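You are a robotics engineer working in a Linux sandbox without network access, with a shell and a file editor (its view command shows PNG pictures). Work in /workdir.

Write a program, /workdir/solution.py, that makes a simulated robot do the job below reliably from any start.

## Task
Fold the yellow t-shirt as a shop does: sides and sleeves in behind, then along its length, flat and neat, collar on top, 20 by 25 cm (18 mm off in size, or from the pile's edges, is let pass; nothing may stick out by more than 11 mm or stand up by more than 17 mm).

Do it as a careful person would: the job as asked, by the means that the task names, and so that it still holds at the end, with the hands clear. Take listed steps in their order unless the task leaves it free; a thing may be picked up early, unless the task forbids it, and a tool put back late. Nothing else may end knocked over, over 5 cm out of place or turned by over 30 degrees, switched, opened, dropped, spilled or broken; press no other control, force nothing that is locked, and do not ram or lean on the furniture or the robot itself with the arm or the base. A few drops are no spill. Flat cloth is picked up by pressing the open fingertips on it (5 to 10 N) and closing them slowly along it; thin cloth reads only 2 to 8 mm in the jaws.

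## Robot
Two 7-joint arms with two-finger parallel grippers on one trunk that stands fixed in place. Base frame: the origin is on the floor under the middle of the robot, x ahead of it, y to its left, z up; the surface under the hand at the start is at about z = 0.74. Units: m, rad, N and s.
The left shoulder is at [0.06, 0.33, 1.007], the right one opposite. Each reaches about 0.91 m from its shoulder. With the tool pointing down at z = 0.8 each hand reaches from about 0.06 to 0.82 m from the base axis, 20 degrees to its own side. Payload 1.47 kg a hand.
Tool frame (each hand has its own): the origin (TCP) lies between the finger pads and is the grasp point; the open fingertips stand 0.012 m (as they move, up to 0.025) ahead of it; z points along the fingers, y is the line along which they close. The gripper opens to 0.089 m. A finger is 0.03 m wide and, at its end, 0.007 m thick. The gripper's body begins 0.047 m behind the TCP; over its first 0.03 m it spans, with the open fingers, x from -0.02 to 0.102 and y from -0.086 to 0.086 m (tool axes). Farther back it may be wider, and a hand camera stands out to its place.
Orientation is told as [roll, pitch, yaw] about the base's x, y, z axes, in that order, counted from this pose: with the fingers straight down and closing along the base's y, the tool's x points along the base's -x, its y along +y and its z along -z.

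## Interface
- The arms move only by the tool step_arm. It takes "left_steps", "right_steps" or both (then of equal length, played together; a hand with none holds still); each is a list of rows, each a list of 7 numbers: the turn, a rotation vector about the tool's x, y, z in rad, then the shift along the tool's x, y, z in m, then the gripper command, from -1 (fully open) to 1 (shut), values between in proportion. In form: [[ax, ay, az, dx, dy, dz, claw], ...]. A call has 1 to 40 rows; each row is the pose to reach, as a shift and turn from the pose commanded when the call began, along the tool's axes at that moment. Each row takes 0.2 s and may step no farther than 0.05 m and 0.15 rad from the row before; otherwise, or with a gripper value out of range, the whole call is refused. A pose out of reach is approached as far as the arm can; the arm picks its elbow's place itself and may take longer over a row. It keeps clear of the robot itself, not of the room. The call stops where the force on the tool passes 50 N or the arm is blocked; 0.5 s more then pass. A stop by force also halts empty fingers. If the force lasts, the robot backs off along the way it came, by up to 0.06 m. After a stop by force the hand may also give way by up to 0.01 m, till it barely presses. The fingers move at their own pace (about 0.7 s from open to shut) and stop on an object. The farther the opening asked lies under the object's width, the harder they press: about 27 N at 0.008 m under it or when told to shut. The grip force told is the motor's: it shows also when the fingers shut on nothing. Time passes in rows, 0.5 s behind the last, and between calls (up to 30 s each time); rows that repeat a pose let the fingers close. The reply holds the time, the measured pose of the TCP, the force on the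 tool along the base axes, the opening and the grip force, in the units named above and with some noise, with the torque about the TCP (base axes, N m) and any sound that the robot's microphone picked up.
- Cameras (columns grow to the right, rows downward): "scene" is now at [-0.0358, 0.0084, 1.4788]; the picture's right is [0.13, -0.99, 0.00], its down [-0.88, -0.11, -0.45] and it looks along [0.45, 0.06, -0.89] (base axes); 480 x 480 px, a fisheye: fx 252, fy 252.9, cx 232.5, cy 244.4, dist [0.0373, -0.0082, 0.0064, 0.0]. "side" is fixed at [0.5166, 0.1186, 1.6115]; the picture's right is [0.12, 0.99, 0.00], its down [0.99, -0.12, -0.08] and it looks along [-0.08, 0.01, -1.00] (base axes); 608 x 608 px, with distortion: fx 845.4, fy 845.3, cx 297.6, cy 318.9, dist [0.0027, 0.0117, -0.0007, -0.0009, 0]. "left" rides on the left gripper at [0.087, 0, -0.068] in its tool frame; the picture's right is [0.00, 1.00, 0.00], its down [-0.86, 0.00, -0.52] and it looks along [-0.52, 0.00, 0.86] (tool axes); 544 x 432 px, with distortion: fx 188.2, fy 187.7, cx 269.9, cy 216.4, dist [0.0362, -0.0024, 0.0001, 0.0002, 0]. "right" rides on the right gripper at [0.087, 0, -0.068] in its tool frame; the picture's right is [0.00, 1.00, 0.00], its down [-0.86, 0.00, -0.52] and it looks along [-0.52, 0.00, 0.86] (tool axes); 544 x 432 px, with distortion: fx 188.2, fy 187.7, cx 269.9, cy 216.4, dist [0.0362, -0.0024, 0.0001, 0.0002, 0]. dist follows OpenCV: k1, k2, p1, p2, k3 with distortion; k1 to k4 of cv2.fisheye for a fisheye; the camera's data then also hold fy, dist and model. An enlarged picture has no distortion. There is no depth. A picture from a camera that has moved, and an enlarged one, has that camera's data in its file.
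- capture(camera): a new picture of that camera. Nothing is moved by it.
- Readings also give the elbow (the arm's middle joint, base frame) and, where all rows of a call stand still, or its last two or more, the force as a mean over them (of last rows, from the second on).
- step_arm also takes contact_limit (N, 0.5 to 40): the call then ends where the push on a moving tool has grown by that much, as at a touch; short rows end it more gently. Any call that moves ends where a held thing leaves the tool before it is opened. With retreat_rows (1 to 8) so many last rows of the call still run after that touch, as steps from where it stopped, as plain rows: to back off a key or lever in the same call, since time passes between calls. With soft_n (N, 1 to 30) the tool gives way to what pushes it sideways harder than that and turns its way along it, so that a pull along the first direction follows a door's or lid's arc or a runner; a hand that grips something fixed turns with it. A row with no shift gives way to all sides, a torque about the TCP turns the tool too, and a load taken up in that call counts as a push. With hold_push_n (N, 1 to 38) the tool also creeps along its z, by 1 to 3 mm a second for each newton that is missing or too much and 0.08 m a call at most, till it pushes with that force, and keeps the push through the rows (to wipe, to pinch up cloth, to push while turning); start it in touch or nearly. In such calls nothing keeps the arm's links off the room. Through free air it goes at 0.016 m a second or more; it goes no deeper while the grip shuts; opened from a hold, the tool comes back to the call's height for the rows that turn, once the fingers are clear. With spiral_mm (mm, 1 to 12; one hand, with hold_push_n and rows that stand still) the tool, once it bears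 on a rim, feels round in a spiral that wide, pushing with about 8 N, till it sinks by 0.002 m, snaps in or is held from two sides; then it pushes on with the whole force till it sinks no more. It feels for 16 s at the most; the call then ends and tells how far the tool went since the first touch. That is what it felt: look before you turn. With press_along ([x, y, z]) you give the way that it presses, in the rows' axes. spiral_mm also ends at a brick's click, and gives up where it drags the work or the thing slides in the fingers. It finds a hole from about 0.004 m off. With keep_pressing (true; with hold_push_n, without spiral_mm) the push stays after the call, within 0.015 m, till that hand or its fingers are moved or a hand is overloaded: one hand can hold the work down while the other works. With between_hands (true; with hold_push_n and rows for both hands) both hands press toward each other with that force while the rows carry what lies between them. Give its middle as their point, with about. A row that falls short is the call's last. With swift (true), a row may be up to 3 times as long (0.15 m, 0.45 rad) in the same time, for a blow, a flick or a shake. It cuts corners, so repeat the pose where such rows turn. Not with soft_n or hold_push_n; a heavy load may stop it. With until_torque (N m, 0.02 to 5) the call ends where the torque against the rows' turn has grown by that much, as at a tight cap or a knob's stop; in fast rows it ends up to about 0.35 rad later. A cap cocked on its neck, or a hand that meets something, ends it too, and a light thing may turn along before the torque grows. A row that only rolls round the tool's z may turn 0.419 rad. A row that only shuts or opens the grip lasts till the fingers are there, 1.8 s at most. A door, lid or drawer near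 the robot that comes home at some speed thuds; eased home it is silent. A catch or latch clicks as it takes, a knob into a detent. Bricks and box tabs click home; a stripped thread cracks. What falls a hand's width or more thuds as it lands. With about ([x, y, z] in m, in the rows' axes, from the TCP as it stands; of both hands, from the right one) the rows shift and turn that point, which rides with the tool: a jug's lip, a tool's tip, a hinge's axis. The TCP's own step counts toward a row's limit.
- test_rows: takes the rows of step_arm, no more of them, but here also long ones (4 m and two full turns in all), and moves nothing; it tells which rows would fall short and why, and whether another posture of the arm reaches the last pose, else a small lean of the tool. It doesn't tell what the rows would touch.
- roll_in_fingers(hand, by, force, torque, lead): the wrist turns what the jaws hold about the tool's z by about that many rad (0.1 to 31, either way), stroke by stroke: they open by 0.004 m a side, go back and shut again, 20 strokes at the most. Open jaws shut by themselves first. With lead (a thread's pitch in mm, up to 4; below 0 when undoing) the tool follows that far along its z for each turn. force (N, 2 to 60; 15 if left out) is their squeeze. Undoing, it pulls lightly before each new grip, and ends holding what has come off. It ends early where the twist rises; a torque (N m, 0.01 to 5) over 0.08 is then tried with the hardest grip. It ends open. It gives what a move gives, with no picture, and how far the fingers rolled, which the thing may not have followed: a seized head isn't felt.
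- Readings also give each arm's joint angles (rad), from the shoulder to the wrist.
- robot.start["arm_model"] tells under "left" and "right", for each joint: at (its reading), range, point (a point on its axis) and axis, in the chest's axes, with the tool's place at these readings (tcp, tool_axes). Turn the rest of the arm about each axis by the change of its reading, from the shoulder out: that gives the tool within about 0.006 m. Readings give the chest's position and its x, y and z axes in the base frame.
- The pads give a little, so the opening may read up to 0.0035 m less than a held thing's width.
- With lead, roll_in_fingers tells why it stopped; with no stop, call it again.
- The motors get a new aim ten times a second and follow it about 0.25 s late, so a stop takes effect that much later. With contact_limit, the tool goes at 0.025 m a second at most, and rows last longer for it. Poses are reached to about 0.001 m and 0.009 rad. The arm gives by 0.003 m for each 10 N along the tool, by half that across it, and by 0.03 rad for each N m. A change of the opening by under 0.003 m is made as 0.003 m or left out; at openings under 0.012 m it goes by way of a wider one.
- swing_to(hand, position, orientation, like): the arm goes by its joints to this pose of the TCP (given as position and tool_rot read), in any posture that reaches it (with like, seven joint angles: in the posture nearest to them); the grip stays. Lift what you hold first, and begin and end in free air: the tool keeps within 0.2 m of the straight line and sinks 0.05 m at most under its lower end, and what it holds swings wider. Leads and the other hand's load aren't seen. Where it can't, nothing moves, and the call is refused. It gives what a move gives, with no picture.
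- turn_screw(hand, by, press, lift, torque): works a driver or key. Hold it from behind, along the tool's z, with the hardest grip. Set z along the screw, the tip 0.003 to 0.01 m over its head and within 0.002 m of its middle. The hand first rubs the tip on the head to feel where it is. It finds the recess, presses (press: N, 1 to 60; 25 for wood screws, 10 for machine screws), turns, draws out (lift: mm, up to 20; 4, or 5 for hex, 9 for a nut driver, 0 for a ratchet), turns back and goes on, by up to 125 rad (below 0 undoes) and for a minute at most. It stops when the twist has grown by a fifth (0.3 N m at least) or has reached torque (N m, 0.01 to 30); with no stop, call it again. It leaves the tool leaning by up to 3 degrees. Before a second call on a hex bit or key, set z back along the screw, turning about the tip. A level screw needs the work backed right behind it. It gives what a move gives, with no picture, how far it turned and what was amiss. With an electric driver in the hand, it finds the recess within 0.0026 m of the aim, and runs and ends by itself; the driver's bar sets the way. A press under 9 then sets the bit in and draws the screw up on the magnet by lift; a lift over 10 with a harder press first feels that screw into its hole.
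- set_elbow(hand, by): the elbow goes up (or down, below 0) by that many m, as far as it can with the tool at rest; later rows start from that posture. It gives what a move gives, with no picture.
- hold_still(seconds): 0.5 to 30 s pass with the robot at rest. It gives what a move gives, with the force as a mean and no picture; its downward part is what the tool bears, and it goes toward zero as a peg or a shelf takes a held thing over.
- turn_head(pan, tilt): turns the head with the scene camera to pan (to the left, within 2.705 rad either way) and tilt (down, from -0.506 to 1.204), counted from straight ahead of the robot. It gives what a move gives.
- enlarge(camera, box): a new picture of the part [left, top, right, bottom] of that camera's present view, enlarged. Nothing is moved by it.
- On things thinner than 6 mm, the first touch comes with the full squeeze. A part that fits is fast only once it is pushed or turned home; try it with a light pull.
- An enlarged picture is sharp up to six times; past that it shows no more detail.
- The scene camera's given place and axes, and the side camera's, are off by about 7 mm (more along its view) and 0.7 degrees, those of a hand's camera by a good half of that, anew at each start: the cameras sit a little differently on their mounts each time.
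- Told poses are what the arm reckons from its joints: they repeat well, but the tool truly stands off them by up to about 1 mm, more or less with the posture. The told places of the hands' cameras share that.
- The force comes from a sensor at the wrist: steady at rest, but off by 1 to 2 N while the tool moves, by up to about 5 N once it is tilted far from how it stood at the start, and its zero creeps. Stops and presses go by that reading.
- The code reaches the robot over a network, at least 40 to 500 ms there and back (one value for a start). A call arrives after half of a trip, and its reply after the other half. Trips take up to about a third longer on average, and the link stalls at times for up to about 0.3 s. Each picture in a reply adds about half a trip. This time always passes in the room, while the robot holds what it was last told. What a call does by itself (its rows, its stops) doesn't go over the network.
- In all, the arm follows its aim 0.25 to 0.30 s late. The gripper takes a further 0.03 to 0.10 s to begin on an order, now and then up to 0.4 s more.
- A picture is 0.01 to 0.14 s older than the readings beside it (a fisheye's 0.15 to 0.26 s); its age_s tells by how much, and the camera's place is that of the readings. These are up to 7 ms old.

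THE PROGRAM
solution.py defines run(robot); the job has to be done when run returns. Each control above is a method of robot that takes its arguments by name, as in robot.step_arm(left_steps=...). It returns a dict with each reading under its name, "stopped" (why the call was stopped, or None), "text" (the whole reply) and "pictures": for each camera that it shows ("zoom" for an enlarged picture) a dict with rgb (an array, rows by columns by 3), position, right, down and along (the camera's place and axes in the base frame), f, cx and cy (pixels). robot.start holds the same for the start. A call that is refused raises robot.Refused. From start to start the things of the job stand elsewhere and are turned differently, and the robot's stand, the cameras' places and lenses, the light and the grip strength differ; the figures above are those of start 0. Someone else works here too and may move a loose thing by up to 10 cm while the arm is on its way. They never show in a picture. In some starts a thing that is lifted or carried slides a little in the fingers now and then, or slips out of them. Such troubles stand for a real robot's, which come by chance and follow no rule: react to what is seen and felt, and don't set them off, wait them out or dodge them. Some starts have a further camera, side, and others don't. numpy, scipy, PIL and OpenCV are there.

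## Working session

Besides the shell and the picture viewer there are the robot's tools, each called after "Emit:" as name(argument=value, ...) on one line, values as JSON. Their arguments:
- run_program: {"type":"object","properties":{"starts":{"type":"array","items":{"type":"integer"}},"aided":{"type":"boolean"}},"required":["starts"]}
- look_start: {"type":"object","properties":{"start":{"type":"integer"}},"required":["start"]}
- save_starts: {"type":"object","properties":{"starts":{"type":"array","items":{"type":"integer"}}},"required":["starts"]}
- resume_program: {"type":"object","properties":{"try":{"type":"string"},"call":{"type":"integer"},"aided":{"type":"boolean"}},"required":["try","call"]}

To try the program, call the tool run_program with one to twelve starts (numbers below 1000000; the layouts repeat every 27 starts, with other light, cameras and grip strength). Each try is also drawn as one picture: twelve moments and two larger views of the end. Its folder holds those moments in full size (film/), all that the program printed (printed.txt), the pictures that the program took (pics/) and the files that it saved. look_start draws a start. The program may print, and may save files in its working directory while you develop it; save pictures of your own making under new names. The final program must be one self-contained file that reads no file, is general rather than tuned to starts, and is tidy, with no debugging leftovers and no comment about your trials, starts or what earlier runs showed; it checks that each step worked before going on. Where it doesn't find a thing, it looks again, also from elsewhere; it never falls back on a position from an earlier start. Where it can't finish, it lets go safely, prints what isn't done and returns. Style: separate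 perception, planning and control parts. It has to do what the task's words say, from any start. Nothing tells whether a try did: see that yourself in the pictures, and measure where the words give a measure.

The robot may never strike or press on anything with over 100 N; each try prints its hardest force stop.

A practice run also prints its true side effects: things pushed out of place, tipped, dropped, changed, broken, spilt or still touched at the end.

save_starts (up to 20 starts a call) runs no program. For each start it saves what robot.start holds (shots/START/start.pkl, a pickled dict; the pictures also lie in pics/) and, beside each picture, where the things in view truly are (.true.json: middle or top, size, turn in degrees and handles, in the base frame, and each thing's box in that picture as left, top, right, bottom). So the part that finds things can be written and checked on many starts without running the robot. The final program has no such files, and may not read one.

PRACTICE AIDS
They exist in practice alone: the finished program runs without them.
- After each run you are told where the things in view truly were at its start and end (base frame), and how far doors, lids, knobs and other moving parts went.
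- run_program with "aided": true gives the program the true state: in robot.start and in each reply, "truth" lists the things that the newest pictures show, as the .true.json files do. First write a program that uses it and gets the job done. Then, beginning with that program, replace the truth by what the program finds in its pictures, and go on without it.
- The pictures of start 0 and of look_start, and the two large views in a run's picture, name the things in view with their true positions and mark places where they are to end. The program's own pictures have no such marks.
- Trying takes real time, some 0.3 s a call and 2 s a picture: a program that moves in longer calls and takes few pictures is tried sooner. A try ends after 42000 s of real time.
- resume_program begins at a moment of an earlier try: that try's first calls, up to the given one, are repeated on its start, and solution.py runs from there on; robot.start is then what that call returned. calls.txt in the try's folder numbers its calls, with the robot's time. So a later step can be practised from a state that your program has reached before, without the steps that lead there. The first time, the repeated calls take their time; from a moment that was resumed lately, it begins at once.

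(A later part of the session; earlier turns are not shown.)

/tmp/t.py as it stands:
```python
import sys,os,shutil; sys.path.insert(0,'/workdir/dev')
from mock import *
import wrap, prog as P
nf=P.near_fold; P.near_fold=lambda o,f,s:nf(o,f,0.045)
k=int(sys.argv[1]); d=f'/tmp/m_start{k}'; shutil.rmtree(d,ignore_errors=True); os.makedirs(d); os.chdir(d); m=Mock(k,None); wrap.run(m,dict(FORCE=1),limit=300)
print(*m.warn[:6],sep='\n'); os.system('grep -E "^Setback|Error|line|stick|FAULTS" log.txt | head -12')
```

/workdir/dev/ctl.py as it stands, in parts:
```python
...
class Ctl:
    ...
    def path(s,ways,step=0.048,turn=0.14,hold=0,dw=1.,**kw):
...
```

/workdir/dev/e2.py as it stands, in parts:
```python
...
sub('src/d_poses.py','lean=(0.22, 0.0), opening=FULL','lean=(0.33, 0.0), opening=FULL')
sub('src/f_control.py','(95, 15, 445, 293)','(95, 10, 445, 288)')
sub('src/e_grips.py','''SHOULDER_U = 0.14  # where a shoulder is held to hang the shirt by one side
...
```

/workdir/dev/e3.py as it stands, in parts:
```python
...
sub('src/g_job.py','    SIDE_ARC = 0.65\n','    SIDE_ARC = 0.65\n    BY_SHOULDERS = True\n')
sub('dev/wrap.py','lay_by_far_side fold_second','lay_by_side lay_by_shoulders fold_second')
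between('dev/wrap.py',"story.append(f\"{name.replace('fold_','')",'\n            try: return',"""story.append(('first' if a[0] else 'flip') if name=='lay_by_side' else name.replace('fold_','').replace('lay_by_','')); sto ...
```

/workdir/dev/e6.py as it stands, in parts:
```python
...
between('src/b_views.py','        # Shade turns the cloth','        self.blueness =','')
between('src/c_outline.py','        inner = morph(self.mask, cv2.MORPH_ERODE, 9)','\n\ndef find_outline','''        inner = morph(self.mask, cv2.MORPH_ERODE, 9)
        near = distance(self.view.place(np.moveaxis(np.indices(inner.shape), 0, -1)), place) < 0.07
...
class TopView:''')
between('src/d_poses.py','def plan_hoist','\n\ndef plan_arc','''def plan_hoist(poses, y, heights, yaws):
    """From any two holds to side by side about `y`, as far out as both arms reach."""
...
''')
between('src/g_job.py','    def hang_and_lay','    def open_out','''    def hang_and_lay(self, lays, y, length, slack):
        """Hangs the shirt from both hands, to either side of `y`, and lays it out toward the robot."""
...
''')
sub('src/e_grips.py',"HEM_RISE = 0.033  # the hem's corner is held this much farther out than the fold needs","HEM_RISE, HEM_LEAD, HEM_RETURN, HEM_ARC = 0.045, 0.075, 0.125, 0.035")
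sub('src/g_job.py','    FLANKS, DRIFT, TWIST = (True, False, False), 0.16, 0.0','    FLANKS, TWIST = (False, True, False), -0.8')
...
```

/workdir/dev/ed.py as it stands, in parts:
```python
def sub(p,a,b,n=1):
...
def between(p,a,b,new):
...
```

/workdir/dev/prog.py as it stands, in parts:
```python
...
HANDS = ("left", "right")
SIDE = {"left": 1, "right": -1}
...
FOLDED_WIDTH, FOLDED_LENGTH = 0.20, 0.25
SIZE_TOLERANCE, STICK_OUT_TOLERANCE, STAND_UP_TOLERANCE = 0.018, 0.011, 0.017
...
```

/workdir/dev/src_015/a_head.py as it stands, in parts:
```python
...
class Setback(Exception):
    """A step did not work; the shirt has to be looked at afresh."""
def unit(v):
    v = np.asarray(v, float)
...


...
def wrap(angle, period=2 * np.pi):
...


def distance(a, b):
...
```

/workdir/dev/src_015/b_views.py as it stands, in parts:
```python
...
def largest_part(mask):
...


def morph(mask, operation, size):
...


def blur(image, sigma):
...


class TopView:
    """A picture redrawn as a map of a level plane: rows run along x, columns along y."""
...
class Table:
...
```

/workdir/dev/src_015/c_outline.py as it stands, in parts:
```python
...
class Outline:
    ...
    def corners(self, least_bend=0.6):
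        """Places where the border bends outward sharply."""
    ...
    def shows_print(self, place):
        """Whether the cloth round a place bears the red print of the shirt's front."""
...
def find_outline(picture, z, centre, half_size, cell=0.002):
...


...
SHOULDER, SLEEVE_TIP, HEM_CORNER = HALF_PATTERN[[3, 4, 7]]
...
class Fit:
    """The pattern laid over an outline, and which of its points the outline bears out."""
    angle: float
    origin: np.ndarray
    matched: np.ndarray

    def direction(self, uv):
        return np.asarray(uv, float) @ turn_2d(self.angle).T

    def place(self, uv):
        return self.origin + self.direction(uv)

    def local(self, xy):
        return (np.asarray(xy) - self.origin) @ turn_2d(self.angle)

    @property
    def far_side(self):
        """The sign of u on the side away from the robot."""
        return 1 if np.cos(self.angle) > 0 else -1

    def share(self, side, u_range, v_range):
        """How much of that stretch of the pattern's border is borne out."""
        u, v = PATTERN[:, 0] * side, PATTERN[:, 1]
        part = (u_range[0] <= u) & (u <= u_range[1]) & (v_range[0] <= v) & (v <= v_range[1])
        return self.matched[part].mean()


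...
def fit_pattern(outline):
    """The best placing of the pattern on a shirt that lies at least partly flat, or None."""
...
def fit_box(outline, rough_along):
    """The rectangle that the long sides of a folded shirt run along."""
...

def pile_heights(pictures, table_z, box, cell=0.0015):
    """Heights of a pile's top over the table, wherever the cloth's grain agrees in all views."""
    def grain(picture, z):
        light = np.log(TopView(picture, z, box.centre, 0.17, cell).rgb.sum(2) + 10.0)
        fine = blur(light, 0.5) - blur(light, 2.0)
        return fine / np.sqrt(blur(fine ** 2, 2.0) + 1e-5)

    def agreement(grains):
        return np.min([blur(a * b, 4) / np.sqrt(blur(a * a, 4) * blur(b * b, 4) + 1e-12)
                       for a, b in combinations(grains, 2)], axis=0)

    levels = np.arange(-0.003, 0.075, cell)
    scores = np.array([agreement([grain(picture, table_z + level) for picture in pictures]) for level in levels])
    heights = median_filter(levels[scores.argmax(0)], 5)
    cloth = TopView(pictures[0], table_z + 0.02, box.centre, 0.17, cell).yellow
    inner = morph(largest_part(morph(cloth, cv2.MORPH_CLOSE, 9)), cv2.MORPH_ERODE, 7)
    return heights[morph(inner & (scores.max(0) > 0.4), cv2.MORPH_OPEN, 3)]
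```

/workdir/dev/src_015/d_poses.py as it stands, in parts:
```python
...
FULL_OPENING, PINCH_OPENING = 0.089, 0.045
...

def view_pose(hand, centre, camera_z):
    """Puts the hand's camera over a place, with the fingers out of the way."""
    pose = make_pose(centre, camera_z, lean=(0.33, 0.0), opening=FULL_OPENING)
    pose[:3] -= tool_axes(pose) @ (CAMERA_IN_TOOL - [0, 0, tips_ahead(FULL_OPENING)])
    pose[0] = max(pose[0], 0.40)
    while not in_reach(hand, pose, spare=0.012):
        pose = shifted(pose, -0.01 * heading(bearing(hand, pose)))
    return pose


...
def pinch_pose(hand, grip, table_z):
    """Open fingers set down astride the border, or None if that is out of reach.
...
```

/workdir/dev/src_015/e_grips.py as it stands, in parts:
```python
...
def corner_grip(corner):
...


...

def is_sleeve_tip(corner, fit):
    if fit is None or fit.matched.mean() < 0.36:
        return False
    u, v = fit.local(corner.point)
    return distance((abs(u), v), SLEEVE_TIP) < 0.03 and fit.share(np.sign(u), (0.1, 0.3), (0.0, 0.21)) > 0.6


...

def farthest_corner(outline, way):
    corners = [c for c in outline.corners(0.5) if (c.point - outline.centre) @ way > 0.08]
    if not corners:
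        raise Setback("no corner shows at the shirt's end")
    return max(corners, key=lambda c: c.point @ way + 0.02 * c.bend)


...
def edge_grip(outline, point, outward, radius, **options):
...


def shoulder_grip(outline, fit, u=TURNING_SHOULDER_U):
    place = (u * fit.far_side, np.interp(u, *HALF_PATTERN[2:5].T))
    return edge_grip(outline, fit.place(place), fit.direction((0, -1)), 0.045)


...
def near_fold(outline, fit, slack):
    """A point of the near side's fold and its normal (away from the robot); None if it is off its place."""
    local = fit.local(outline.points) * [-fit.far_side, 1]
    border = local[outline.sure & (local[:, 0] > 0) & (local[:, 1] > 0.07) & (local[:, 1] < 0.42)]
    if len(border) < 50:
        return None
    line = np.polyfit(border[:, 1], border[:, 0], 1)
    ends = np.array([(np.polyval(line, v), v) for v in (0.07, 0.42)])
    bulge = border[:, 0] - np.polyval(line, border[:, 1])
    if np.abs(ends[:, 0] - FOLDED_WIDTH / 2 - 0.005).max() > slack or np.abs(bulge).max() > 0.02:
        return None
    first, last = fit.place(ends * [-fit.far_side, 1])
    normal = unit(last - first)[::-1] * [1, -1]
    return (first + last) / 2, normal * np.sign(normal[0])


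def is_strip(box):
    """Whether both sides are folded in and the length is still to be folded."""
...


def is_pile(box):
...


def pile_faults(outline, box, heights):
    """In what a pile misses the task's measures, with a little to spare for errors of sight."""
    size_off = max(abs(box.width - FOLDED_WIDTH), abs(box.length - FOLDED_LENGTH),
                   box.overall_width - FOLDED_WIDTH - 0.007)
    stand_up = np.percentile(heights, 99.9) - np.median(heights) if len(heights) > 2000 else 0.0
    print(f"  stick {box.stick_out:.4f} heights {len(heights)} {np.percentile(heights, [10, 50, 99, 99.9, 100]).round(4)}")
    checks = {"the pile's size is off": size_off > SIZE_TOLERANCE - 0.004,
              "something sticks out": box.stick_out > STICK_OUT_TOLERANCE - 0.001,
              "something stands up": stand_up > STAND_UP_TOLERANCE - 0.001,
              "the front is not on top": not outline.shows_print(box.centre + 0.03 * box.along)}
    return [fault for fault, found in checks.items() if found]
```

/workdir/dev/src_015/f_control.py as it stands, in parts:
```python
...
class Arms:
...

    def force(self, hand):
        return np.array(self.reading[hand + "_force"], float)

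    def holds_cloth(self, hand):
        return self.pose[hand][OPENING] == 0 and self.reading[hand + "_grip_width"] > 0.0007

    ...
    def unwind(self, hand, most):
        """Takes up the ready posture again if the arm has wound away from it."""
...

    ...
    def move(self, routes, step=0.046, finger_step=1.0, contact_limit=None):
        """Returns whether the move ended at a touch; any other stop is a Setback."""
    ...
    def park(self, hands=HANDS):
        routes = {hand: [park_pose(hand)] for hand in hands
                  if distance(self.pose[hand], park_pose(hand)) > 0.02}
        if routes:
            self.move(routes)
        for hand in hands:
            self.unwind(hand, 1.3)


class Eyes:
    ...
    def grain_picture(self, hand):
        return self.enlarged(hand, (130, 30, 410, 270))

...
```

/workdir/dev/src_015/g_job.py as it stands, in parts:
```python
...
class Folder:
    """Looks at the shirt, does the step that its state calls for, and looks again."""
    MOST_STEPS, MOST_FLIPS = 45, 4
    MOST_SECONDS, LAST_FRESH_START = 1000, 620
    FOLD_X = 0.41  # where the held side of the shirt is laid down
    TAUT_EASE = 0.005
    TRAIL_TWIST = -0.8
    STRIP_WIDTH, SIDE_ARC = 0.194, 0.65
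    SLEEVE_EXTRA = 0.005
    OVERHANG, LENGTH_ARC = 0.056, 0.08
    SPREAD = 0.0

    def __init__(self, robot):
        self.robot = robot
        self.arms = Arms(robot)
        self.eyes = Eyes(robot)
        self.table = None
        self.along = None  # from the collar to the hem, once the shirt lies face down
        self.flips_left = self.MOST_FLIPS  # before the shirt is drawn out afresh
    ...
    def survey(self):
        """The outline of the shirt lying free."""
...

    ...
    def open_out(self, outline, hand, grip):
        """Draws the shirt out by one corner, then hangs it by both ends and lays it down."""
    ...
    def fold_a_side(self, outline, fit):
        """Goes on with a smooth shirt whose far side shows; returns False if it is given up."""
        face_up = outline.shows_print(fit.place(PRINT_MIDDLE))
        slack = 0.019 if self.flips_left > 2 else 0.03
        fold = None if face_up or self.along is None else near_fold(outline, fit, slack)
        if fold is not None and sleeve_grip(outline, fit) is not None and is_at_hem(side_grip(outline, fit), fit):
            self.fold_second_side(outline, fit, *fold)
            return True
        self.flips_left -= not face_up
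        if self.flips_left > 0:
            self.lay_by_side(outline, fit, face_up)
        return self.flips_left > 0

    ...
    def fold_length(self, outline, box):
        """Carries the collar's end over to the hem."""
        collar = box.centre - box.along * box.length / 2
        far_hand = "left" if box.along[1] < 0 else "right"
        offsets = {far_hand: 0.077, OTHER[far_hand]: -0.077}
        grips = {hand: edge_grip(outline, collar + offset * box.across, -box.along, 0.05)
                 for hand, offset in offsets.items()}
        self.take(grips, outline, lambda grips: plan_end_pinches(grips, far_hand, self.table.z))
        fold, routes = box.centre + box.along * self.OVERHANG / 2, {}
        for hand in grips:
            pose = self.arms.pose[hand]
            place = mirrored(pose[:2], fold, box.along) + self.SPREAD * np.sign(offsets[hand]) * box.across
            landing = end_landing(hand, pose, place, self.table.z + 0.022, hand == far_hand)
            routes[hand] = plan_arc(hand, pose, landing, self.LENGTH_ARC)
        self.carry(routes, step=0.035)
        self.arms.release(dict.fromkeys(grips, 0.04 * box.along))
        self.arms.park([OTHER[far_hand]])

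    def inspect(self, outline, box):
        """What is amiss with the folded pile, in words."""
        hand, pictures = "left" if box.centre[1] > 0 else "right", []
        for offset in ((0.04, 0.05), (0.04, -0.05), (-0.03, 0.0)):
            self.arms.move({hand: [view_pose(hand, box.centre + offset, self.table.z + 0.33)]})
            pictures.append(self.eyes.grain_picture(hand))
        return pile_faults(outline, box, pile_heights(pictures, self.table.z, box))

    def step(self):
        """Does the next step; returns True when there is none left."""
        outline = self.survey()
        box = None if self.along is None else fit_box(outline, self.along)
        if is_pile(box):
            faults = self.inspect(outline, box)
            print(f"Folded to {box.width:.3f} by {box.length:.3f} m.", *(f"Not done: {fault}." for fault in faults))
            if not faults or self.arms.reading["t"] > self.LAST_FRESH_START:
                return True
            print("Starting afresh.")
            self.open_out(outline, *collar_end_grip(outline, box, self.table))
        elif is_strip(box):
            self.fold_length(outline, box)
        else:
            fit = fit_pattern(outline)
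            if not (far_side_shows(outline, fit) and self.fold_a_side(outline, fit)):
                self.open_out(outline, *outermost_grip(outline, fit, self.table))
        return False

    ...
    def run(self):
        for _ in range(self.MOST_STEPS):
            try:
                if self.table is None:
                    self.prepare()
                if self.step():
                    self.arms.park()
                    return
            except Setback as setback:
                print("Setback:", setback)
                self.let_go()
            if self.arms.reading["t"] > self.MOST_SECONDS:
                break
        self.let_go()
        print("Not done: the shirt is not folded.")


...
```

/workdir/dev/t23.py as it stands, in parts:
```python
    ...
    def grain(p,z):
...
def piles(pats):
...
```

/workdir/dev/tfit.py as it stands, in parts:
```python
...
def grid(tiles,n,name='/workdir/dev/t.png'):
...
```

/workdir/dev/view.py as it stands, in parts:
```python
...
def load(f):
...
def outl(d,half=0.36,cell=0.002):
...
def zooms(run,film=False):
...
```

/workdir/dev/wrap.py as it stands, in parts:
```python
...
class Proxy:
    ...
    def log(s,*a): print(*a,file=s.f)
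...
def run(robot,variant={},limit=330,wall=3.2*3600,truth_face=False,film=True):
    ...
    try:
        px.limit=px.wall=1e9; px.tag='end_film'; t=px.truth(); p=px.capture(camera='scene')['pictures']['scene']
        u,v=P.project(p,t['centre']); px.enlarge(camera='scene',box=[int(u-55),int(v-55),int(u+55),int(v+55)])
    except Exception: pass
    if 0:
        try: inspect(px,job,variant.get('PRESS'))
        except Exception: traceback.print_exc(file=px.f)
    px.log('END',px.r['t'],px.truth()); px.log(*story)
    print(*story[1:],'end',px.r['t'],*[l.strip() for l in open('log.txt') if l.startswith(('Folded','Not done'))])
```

View /workdir/dev/t.png

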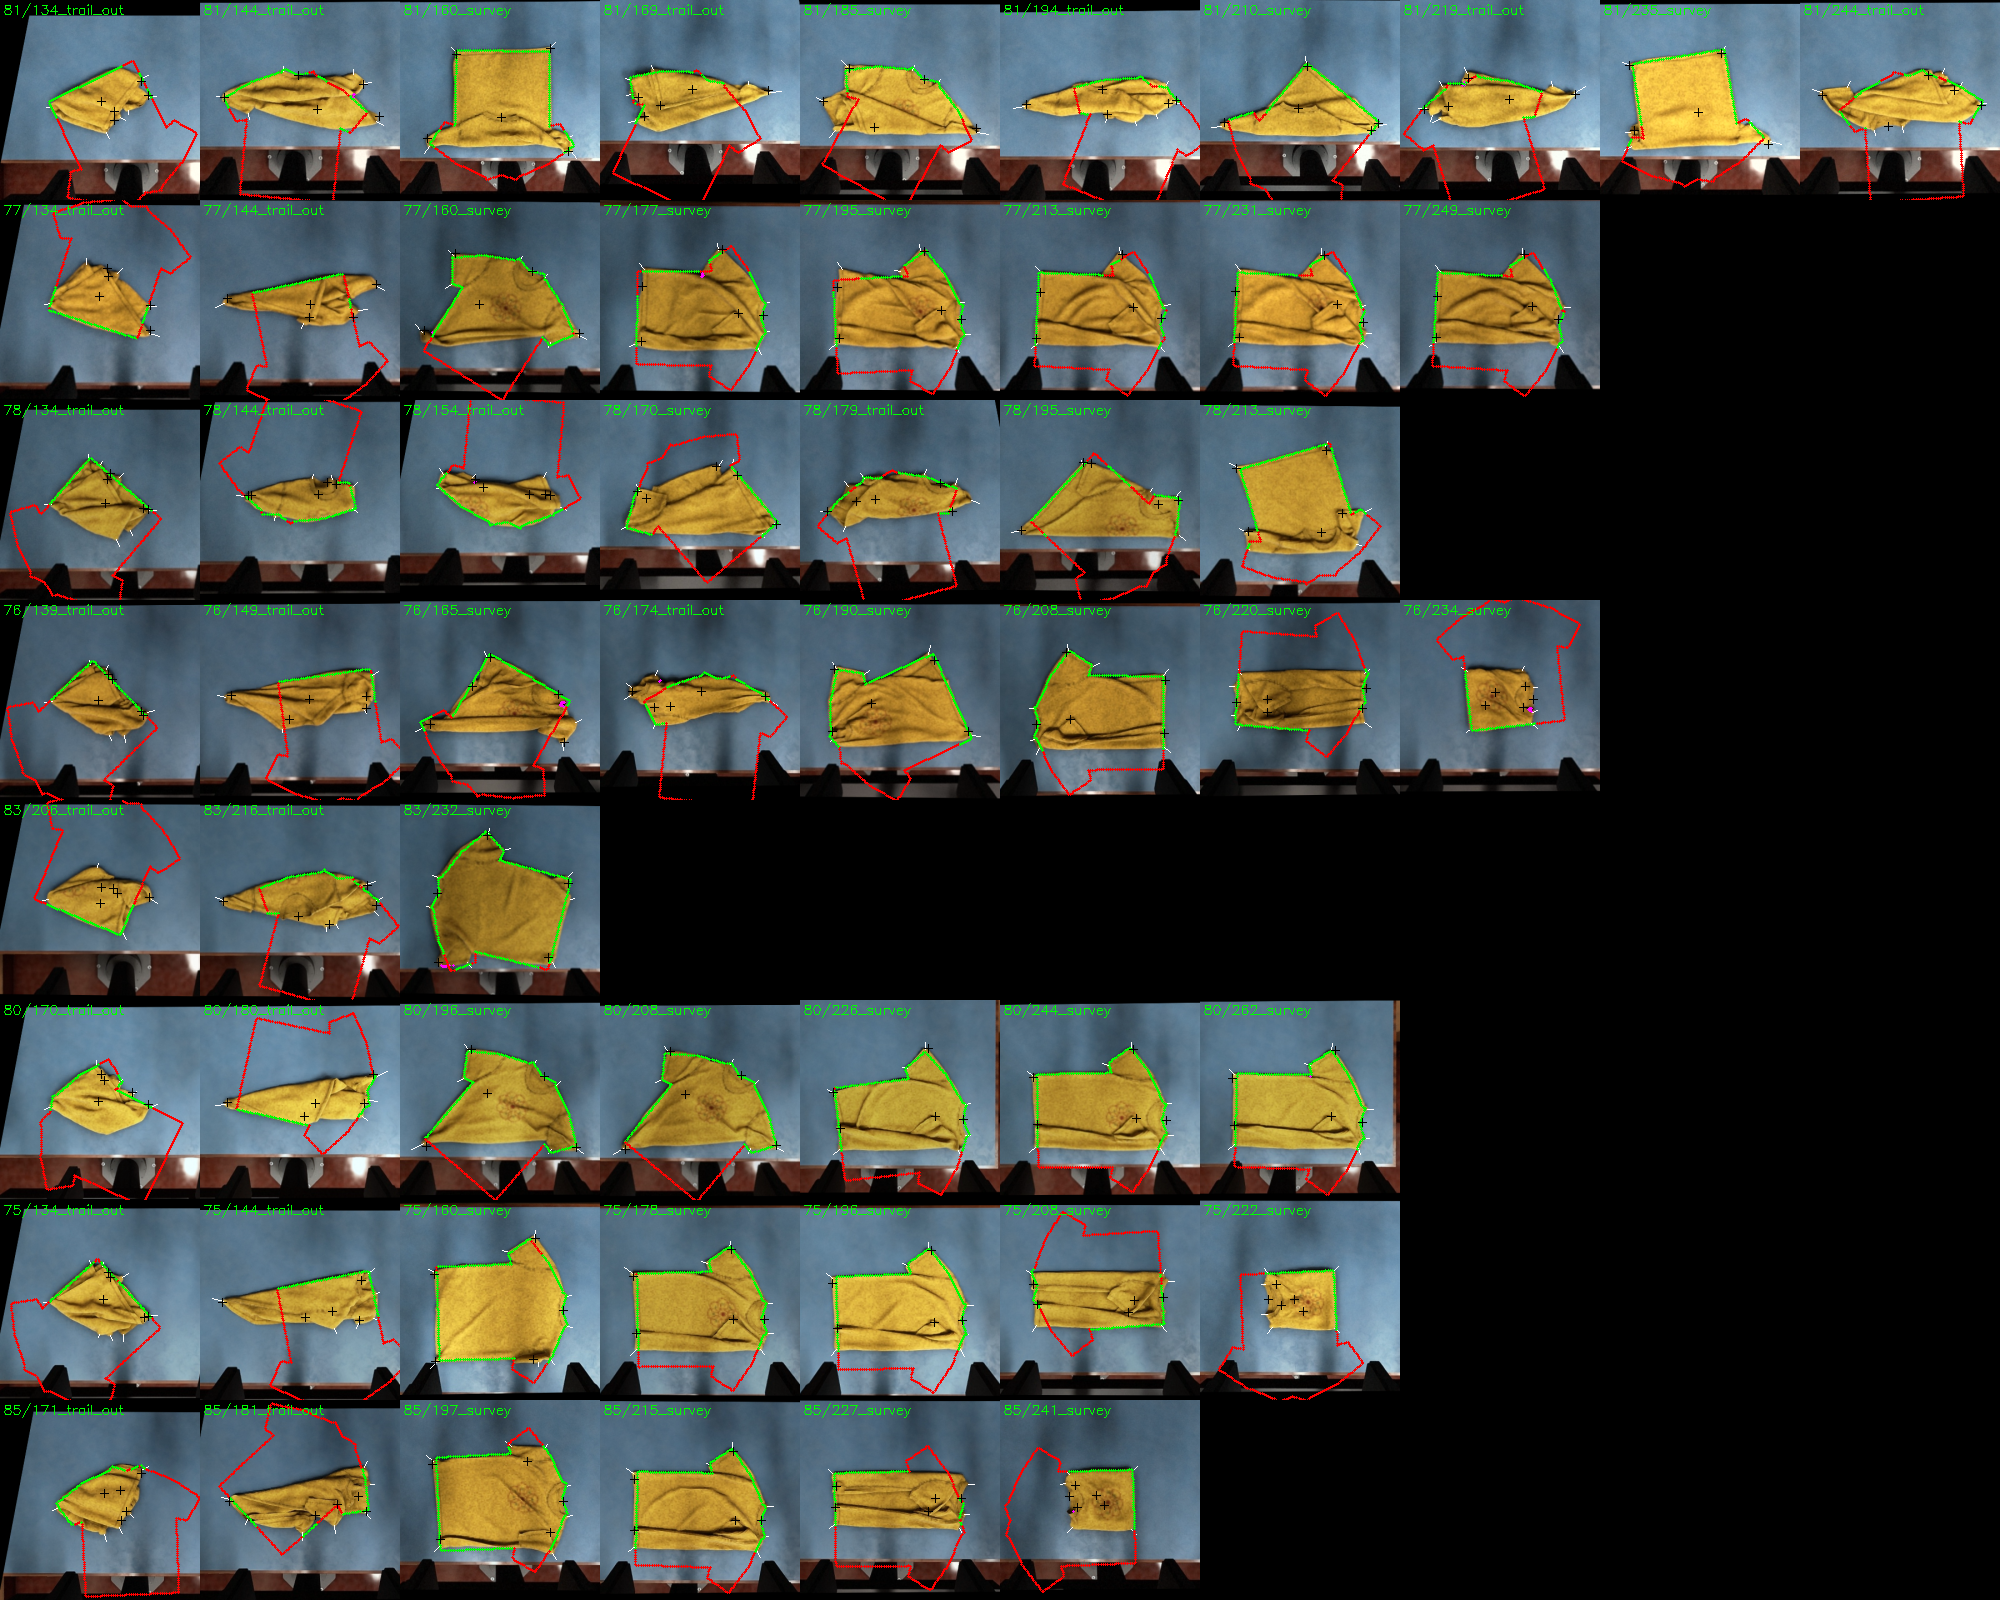

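```bash
cd /workdir/dev; cat > t27.py <<'EOF'
from t23 import *
T=[]
for name,D in piles(sys.argv[1:]):
    if name[5:] not in ('75.120','80.156','81.120','79.120','84.120','75.224'): continue
    t=D[0]['truth']; c=np.array(t['neck'][:2])*0.7+0.3*np.array(t['centre'][:2])
    for d in D:
        v=TopView(d['pic'],0.762,c,(0.125,0.08),0.0005); im=np.ascontiguousarray(v.rgb[::-1,::-1,::-1]); im=cv2.convertScaleAbs(im,alpha=200/np.percentile(im[...,2],90)); cv2.putText(im,name,(3,14),0,0.5,(0,255,0),1); T.append(im)
grid(T,6)
EOF
python t27.py '015_*'
```

```text
(no output)
```

View /workdir/dev/t.png

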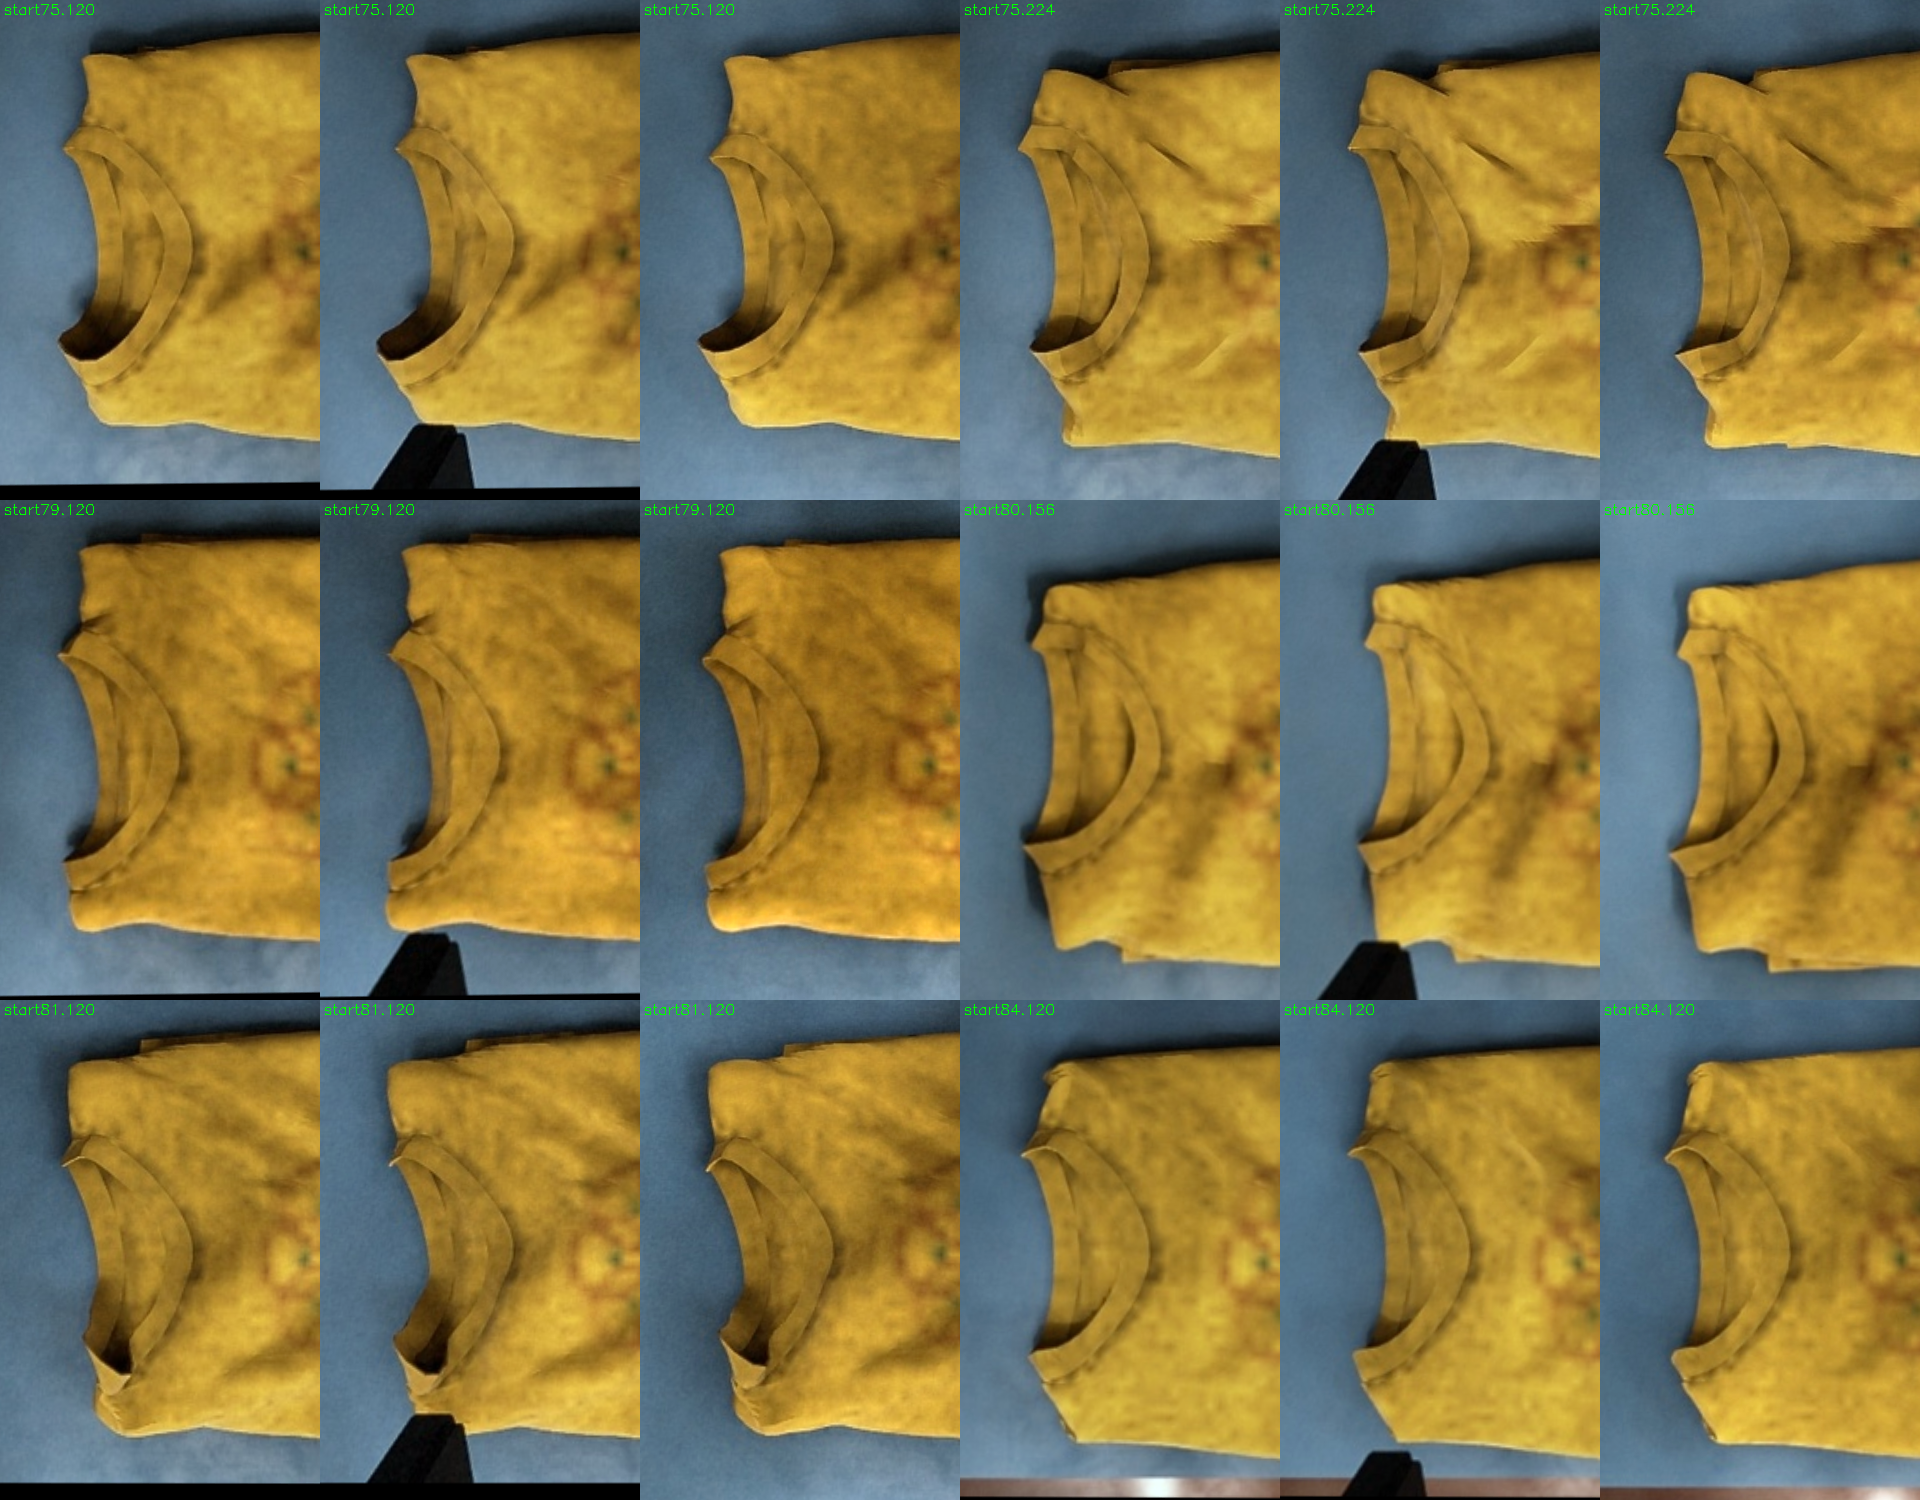

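```bash
cd /workdir/dev; cat > t28.py <<'EOF'
from t23 import *
cell=0.0015
for name,D in piles(sys.argv[1:]):
    t=D[0]['truth']; c=t['centre']; L=np.arange(-0.009,0.075,0.001); G=[]; Y=[]
    for l in L:
        V=[TopView(d['pic'],0.74+l,c,0.17,cell) for d in D]; g=[]
        for v in V:
            light=np.log(v.rgb.sum(2)+10.); f=blur(light,0.5)-blur(light,2.0); g.append(f/np.sqrt(blur(f**2,2.)+1e-5))
        G.append(g); Y.append(np.all([v.yellow for v in V],0))
    out=[]
    for sig,thr in ((4,0.4),(3,0.5),(2.5,0.55)):
        S=np.array([np.min([blur(a*b,sig)/np.sqrt(blur(a*a,sig)*blur(b*b,sig)+1e-12) for a,b in combinations(g,2)],0) for g in G]); k=S.argmax(0); H=median_filter(L[k],5)
        cloth=np.take_along_axis(np.array(Y),k[None],0)[0]
        ok=largest_part(morph(cloth&(S.max(0)>thr),cv2.MORPH_OPEN,3)); h=H[ok]*1e3
        out.append('%5d med %2.0f up %2.0f %2.0f'%(len(h),np.median(h),np.percentile(h,99.9)-np.median(h),h.max()-np.median(h)))
    mat=TopView(D[0]['pic'],0.74,c,0.17,cell).mat&(S.max(0)>0.55)
    print(name,round((t['top_z']-0.74)*1e3),'mat %.0f'%(np.median(H[mat])*1e3 if mat.any() else 99),*out,sep=' | ')
EOF
python t28.py '015_*'
```

```text
start75.120 | 42 | mat 2 | 19975 med 24 up 13 14 | 19807 med 25 up 13 14 | 19610 med 25 up 13 14
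start75.224 | 40 | mat 3 | 19893 med 24 up 12 12 | 19611 med 24 up 12 13 | 19486 med 24 up 13 14
start76.125 | 38 | mat 1 | 20488 med 24 up  8  9 | 20303 med 24 up  9  9 | 20229 med 24 up  9 10
start76.236 | 44 | mat 3 | 19450 med 25 up 13 13 | 19248 med 25 up 14 39 | 19091 med 25 up 15 39
start77.120 | 38 | mat 2 | 19038 med 25 up 11 11 | 18936 med 25 up 11 11 | 18762 med 25 up 11 11
start78.120 | 34 | mat 11 | 20185 med 24 up 10 10 | 19935 med 24 up 10 10 | 19559 med 24 up 10 11
start79.120 | 36 | mat -0 | 19848 med 23 up 11 11 | 19765 med 23 up 11 11 | 19605 med 23 up 11 11
start79.243 | 52 | mat -0 | 19358 med 24 up 25 25 | 19236 med 24 up 25 25 | 19063 med 25 up 25 25
start80.156 | 43 | mat -2 | 20013 med 19 up 16 16 | 19843 med 19 up 16 16 | 19688 med 19 up 17 17
start81.120 | 43 | mat 4 | 19661 med 26 up 15 16 | 19255 med 26 up 16 16 | 18781 med 26 up 16 17
start82.122 | 44 | mat 4 | 19539 med 26 up 12 13 | 19414 med 26 up 14 41 | 19323 med 26 up 14 41
start83.192 | 55 | mat 14 | 19461 med 27 up 31 31 | 19337 med 27 up 31 32 | 19253 med 28 up 29 30
start84.120 | 35 | mat 10 | 20239 med 26 up  9  9 | 20112 med 26 up  9  9 | 20014 med 26 up  9 10
start84.232 | 40 | mat 4 | 19009 med 26 up 13 13 | 18872 med 27 up 12 12 | 18743 med 27 up 12 13
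start85.157 | 45 | mat 6 | 19424 med 27 up 16 17 | 19095 med 27 up 17 17 | 18710 med 27 up 17 17
start86.126 | 41 | mat 4 | 19163 med 24 up 15 15 | 18956 med 24 up 16 16 | 18788 med 24 up 16 16
```

```bash
cd /workdir; cat > /tmp/e4.py <<'EOF'
import sys; sys.path.insert(0,'/workdir/dev')
from ed import *
c='src/c_outline.py'; e='src/e_grips.py'; g='src/g_job.py'; f='src/f_control.py'; d='src/d_poses.py'
between(c,'def pile_heights',None,'''def grain(view):
    """The cloth's fine texture, evened out in strength."""
    light = np.log(view.rgb.sum(2) + 10.0)
    fine = blur(light, 0.5) - blur(light, 2.0)
    return fine / np.sqrt(blur(fine ** 2, 2.0) + 1e-5)


def stand_up(pictures, table_z, centre):
    """How far a pile's highest spot lies over the middle level of its top, or None.

    Each spot lies at the level at which the grain agrees best between the pictures."""
    levels, scores, cloth = np.arange(-0.009, 0.075, 0.001), [], []
    for level in levels:
        views = [TopView(picture, table_z + level, centre, 0.17, 0.0015) for picture in pictures]
        scores.append(np.min([blur(a * b, 4) / np.sqrt(blur(a * a, 4) * blur(b * b, 4) + 1e-12)
                              for a, b in combinations(map(grain, views), 2)], axis=0))
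        cloth.append(np.all([view.yellow for view in views], axis=0))
    best = np.argmax(scores, axis=0)
    found = np.take_along_axis(np.array(cloth), best[None], 0)[0] & (np.max(scores, axis=0) > 0.4)
    heights = median_filter(levels[best], 5)[largest_part(morph(found, cv2.MORPH_OPEN, 3))]
    return np.percentile(heights, 99.9) - np.median(heights) if len(heights) > 5000 else None
''')
between(e,'def is_sleeve_tip','def farthest_corner','''def hanging_merit(corner, fit):
    """The shirt hangs out best from a hem corner, and next best from a sleeve's tip."""
    if fit is None or fit.matched.mean() < 0.36:
        return 0.0
    u, v = fit.local(corner.point)
    if distance((abs(u), v), HEM_CORNER) < 0.03 and fit.share(np.sign(u), (0.0, 0.2), (0.25, 0.5)) > 0.7:
        return 0.25
    if distance((abs(u), v), SLEEVE_TIP) < 0.03 and fit.share(np.sign(u), (0.1, 0.3), (0.0, 0.21)) > 0.6:
        return 0.15
    return 0.0


def outermost_grip(outline, fit, table):
    """The hand and the grip for a corner of the pattern, or else a square one that sticks far out."""
    def merit(corner):
        return (distance(corner.point, outline.centre) - 0.03 * abs(corner.bend - np.pi / 2)
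                + hanging_merit(corner, fit))

    for corner in sorted(outline.corners(0.4), key=merit, reverse=True):
        for hand in sorted(HANDS, key=lambda hand: -SIDE[hand] * corner.point[1]):
            grip = corner_grip(corner)
            if corner.point[0] > table.near + 0.01 and pinch_pose(hand, grip, table.z) is not None:
                return hand, grip
    raise Setback("no corner of the shirt is in reach")


''')
sub(e,'def shoulder_grip(','''def collar_hand(box):
    """The hand on whose side the collar's end lies."""
    return "left" if box.along[1] < 0 else "right"


def collar_grip(outline, box, offset, **options):
    """On the collar's end of a strip or pile, `offset` beyond its middle."""
    return edge_grip(outline, box.centre - box.along * box.length / 2 + offset * box.across,
                     -box.along, 0.05, **options)


def undoing_grip(outline, box, table):
    """The hand and the grip that undo a pile: at the collar, where that lies beyond the hem."""
    hand, grip = collar_hand(box), collar_grip(outline, box, 0.055, bite=0.015)
    if grip is None or pinch_pose(hand, grip, table.z) is None:
        return outermost_grip(outline, None, table)
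    return hand, grip


def shoulder_grip(''')
sub(e,'''    if np.abs(ends[:, 0] - FOLDED_WIDTH / 2 - 0.005).max() > slack or np.abs(bulge).max() > 0.02:
        return None''','''    off = np.abs(ends[:, 0] - FOLDED_WIDTH / 2 - [0.005, 0.0])
    if np.any(off > [slack, slack + 0.005]) or np.abs(bulge).max() > 0.02:
        return None''')
between(e,'def pile_faults',None,'''def pile_faults(outline, box, standing, margin):
    """In what a pile misses the task's measures, or comes within `margin` of doing so."""
    size_off = max(abs(box.width - FOLDED_WIDTH), abs(box.length - FOLDED_LENGTH),
                   box.overall_width - FOLDED_WIDTH - 0.006)
    checks = {"the pile's size is off": size_off > SIZE_TOLERANCE - margin,
              "something sticks out": box.stick_out > STICK_OUT_TOLERANCE - margin / 2,
              "something stands up": standing is not None and standing > STAND_UP_TOLERANCE - margin,
              "the front is not on top": not outline.shows_print(box.centre + 0.03 * box.along)}
    return [fault for fault, found in checks.items() if found]
''')
sub(d,'''def view_pose(hand, centre, camera_z):''','''def view_pose(hand, centre, camera_z, lean=0.33):''')
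sub(d,'lean=(0.33, 0.0), opening=FULL_OPENING)','lean=(lean, 0.0), opening=FULL_OPENING)')
sub(f,'(130, 30, 410, 270)','(130, 20, 410, 260)')
sub(f,'> 0.0007','> 0.0012')
sub(f,'self.unwind(hand, 1.3)','self.unwind(hand, 1.0)')
sub(g,'MOST_SECONDS, LAST_FRESH_START = 1000, 620','FUSSY_UNTIL, LAST_FRESH_START, MOST_SECONDS = 520, 720, 1120')
sub(g,'MOST_STEPS, MOST_FLIPS = 45, 4','MOST_STEPS, MOST_FLIPS = 50, 4')
sub(g,'STRIP_WIDTH, SIDE_ARC = 0.194, 0.65','STRIP_WIDTH, SIDE_ARC = 0.191, 0.65')
sub(g,'SPREAD = 0.0','SPREAD = 0.004')
sub(g,'''        slack = 0.019 if self.flips_left > 2 else 0.03
        fold = None if face_up or self.along is None else near_fold(outline, fit, slack)
''','''        begun = self.along is not None and not face_up
        if begun and fit.matched.mean() < 0.52:
            return False
        fold = near_fold(outline, fit, 0.02 if self.flips_left > 2 else 0.03) if begun else None
''')
sub(g,'''        collar = box.centre - box.along * box.length / 2
        far_hand = "left" if box.along[1] < 0 else "right"
''','''        far_hand = collar_hand(box)
''')
sub(g,'''        grips = {hand: edge_grip(outline, collar + offset * box.across, -box.along, 0.05)
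                 for hand, offset in offsets.items()}
''','''        grips = {hand: collar_grip(outline, box, offset) for hand, offset in offsets.items()}
''')
between(g,'    def inspect(','        elif is_strip(box)','''    def inspect(self, outline, box):
        """What is amiss with the folded pile, in words."""
        hand, pictures = "left" if box.centre[1] > 0 else "right", []
        for offset in ((0.03, 0.05), (0.03, -0.05), (-0.04, 0.0)):
            self.arms.move({hand: [view_pose(hand, box.centre + offset, self.table.z + 0.33, lean=0.24)]})
            pictures.append(self.eyes.grain_picture(hand))
        standing = stand_up(pictures, self.table.z, box.centre)
        print(f"The pile is {box.width:.3f} by {box.length:.3f} m; {box.stick_out:.3f} m sticks out;",
              "its height could not be measured." if standing is None else f"{standing:.3f} m stands up.")
        return pile_faults(outline, box, standing, 0.0035 if self.arms.time < self.FUSSY_UNTIL else 0.0005)

    def step(self):
        """Does the next step; returns True when there is none left."""
        outline = self.survey()
        box = None if self.along is None else fit_box(outline, self.along)
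        if is_pile(box):
            faults = ", ".join(self.inspect(outline, box))
            if not faults or self.arms.time > self.LAST_FRESH_START:
                print(f"Not done: {faults}." if faults else "Done.")
                return True
            print(f"Folding afresh: {faults}.")
            self.open_out(outline, *undoing_grip(outline, box, self.table))
''')
sub(g,'if self.arms.reading["t"] > self.MOST_SECONDS','if self.arms.time > self.MOST_SECONDS')
sub(f,'''    def force(self, hand):''','''    @property
    def time(self):
        return self.reading["t"]

    def force(self, hand):''')
sub('dev/wrap.py',"('Folded','Not done')","('The pile','Not done','Done')")
EOF
python /tmp/e4.py; python dev/build.py; cd dev; cat > /tmp/t2.py <<'EOF'
import sys; sys.path.insert(0,'/workdir/dev')
from t23 import *
import time
n=0
for r in sorted(glob.glob('/workdir/runs/01[345]_start*')):
    fs=[f for f in zooms(r) if 'survey' in f]; d=load(fs[0]); o=outl(d,0.42); ft=fit_pattern(o)
    n+=1; m=[hanging_merit(c,ft) for c in o.corners(0.4)]
    if max(m)>0: print(r,ft.matched.mean(),m)
print(n,'first surveys checked')
for name,D in list(piles(['015_76','015_79']))[:4]:
    t0=time.time(); print(name,stand_up([d['pic'] for d in D],0.74,D[0]['truth']['centre']),time.time()-t0)
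EOF
python /tmp/t2.py
```

```text
36 first surveys checked
start76.125 0.007999999999999993 1.7795171737670898
start76.236 0.012999999999999984 1.2131545543670654
start79.120 0.010999999999999989 1.240692377090454
start79.243 0.02499999999999998 1.8379206657409668
```

```bash
cd /workdir; cat > /tmp/e5.py <<'EOF'
import sys; sys.path.insert(0,'/workdir/dev')
from ed import *
g='src/g_job.py'
sub(g,'''        if is_pile(box):
            faults''','''        if is_pile(box):
            box = replace(box, along=-box.along)  # the collar now lies where the hem was
            faults''')
EOF
python /tmp/e5.py; python dev/build.py; cd dev; sed -i 's/limit=300/limit=400/; s/stick|FAULTS/pile|FAULTS/' /tmp/t.py; (timeout 550 python /tmp/t.py 1 & timeout 550 python /tmp/t.py 12; wait) 2>&1 | cut -c1-250 | grep -v "err\|gap"; cat > /tmp/t3.py <<'EOF'
import sys; sys.path.insert(0,'/workdir/dev')
from view import *
T=[]
for k in (1,12):
    for f in sorted(glob.glob(f'/tmp/m_start{k}/*inspect_zoom.pkl'))[:3]:
        d=load(f); T.append(cv2.resize(d['pic']['rgb'][...,::-1],(330,283)))
for r in ('75','80','82','84','85','86'):
    r='/workdir/runs/015_start'+r; num=lambda f:int(os.path.basename(f)[:3]); n0=num(sorted(glob.glob(r+'/*inspect_zoom.pkl'))[0])
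    d=load([f for f in zooms(r) if num(f)<n0][-1]); t=d['truth']; o=find_outline(d['pic'],0.745,np.array(t['centre'][:2]),0.42); b=fit_box(o,unit(np.array(t['centre'][:2])-t['neck'][:2]))
    h,g=undoing_grip(o,b,Table(0.3,1.0)); v=TopView(d['pic'],0.745,b.centre,(0.1415,0.165),0.001); im=v.rgb.copy()
    for p in (g.point,g.held,*np.array(t['own_corners'])[:2,:2]): cv2.circle(im,tuple(((p-v.origin)/0.001).astype(int)[::-1].tolist()),2,(255,0,0) if p is not g.point else (0,0,255),-1)
    T.append(cv2.resize(np.ascontiguousarray(im[::-1,::-1,::-1]),(330,283))); print(h,g.point-b.centre)
grid(T,6)
EOF
python /tmp/t3.py
```

```text
The pile is 0.226 by 0.232 m; 0.011 m sticks out; 0.022 m stands up.
FAULTS ["the pile's size is off", 'something sticks out', 'something stands up']
Folding afresh: the pile's size is off, something sticks out, something stands up.
open_out@42 open_out@90 first@140 flip@170 first@200 second_side@229 length@255 inspect@287(is,sticks,stands) open_out@293 first@362 open_out@391 LIMIT end 407.2 The pile is 0.226 by 0.232 m; 0.011 m sticks out; 0.022 m stands up.
The pile is 0.216 by 0.243 m; 0.018 m sticks out; 0.060 m stands up.
FAULTS ["the pile's size is off", 'something sticks out', 'something stands up']
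Folding afresh: the pile's size is off, something sticks out, something stands up.
open_out@41 first@90 second_side@120 open_out@146 flip@199 first@231 second_side@261 length@286 inspect@319(is,sticks,stands) open_out@324 flip@372 LIMIT end 402.2 The pile is 0.216 by 0.243 m; 0.018 m sticks out; 0.060 m stands up.
left [0.04404054 0.12158058]
left [0.05342137 0.11422903]
left [0.05692193 0.11654327]
left [0.05616941 0.12222552]
left [0.06281117 0.11143645]
left [0.04831702 0.12214708]
```

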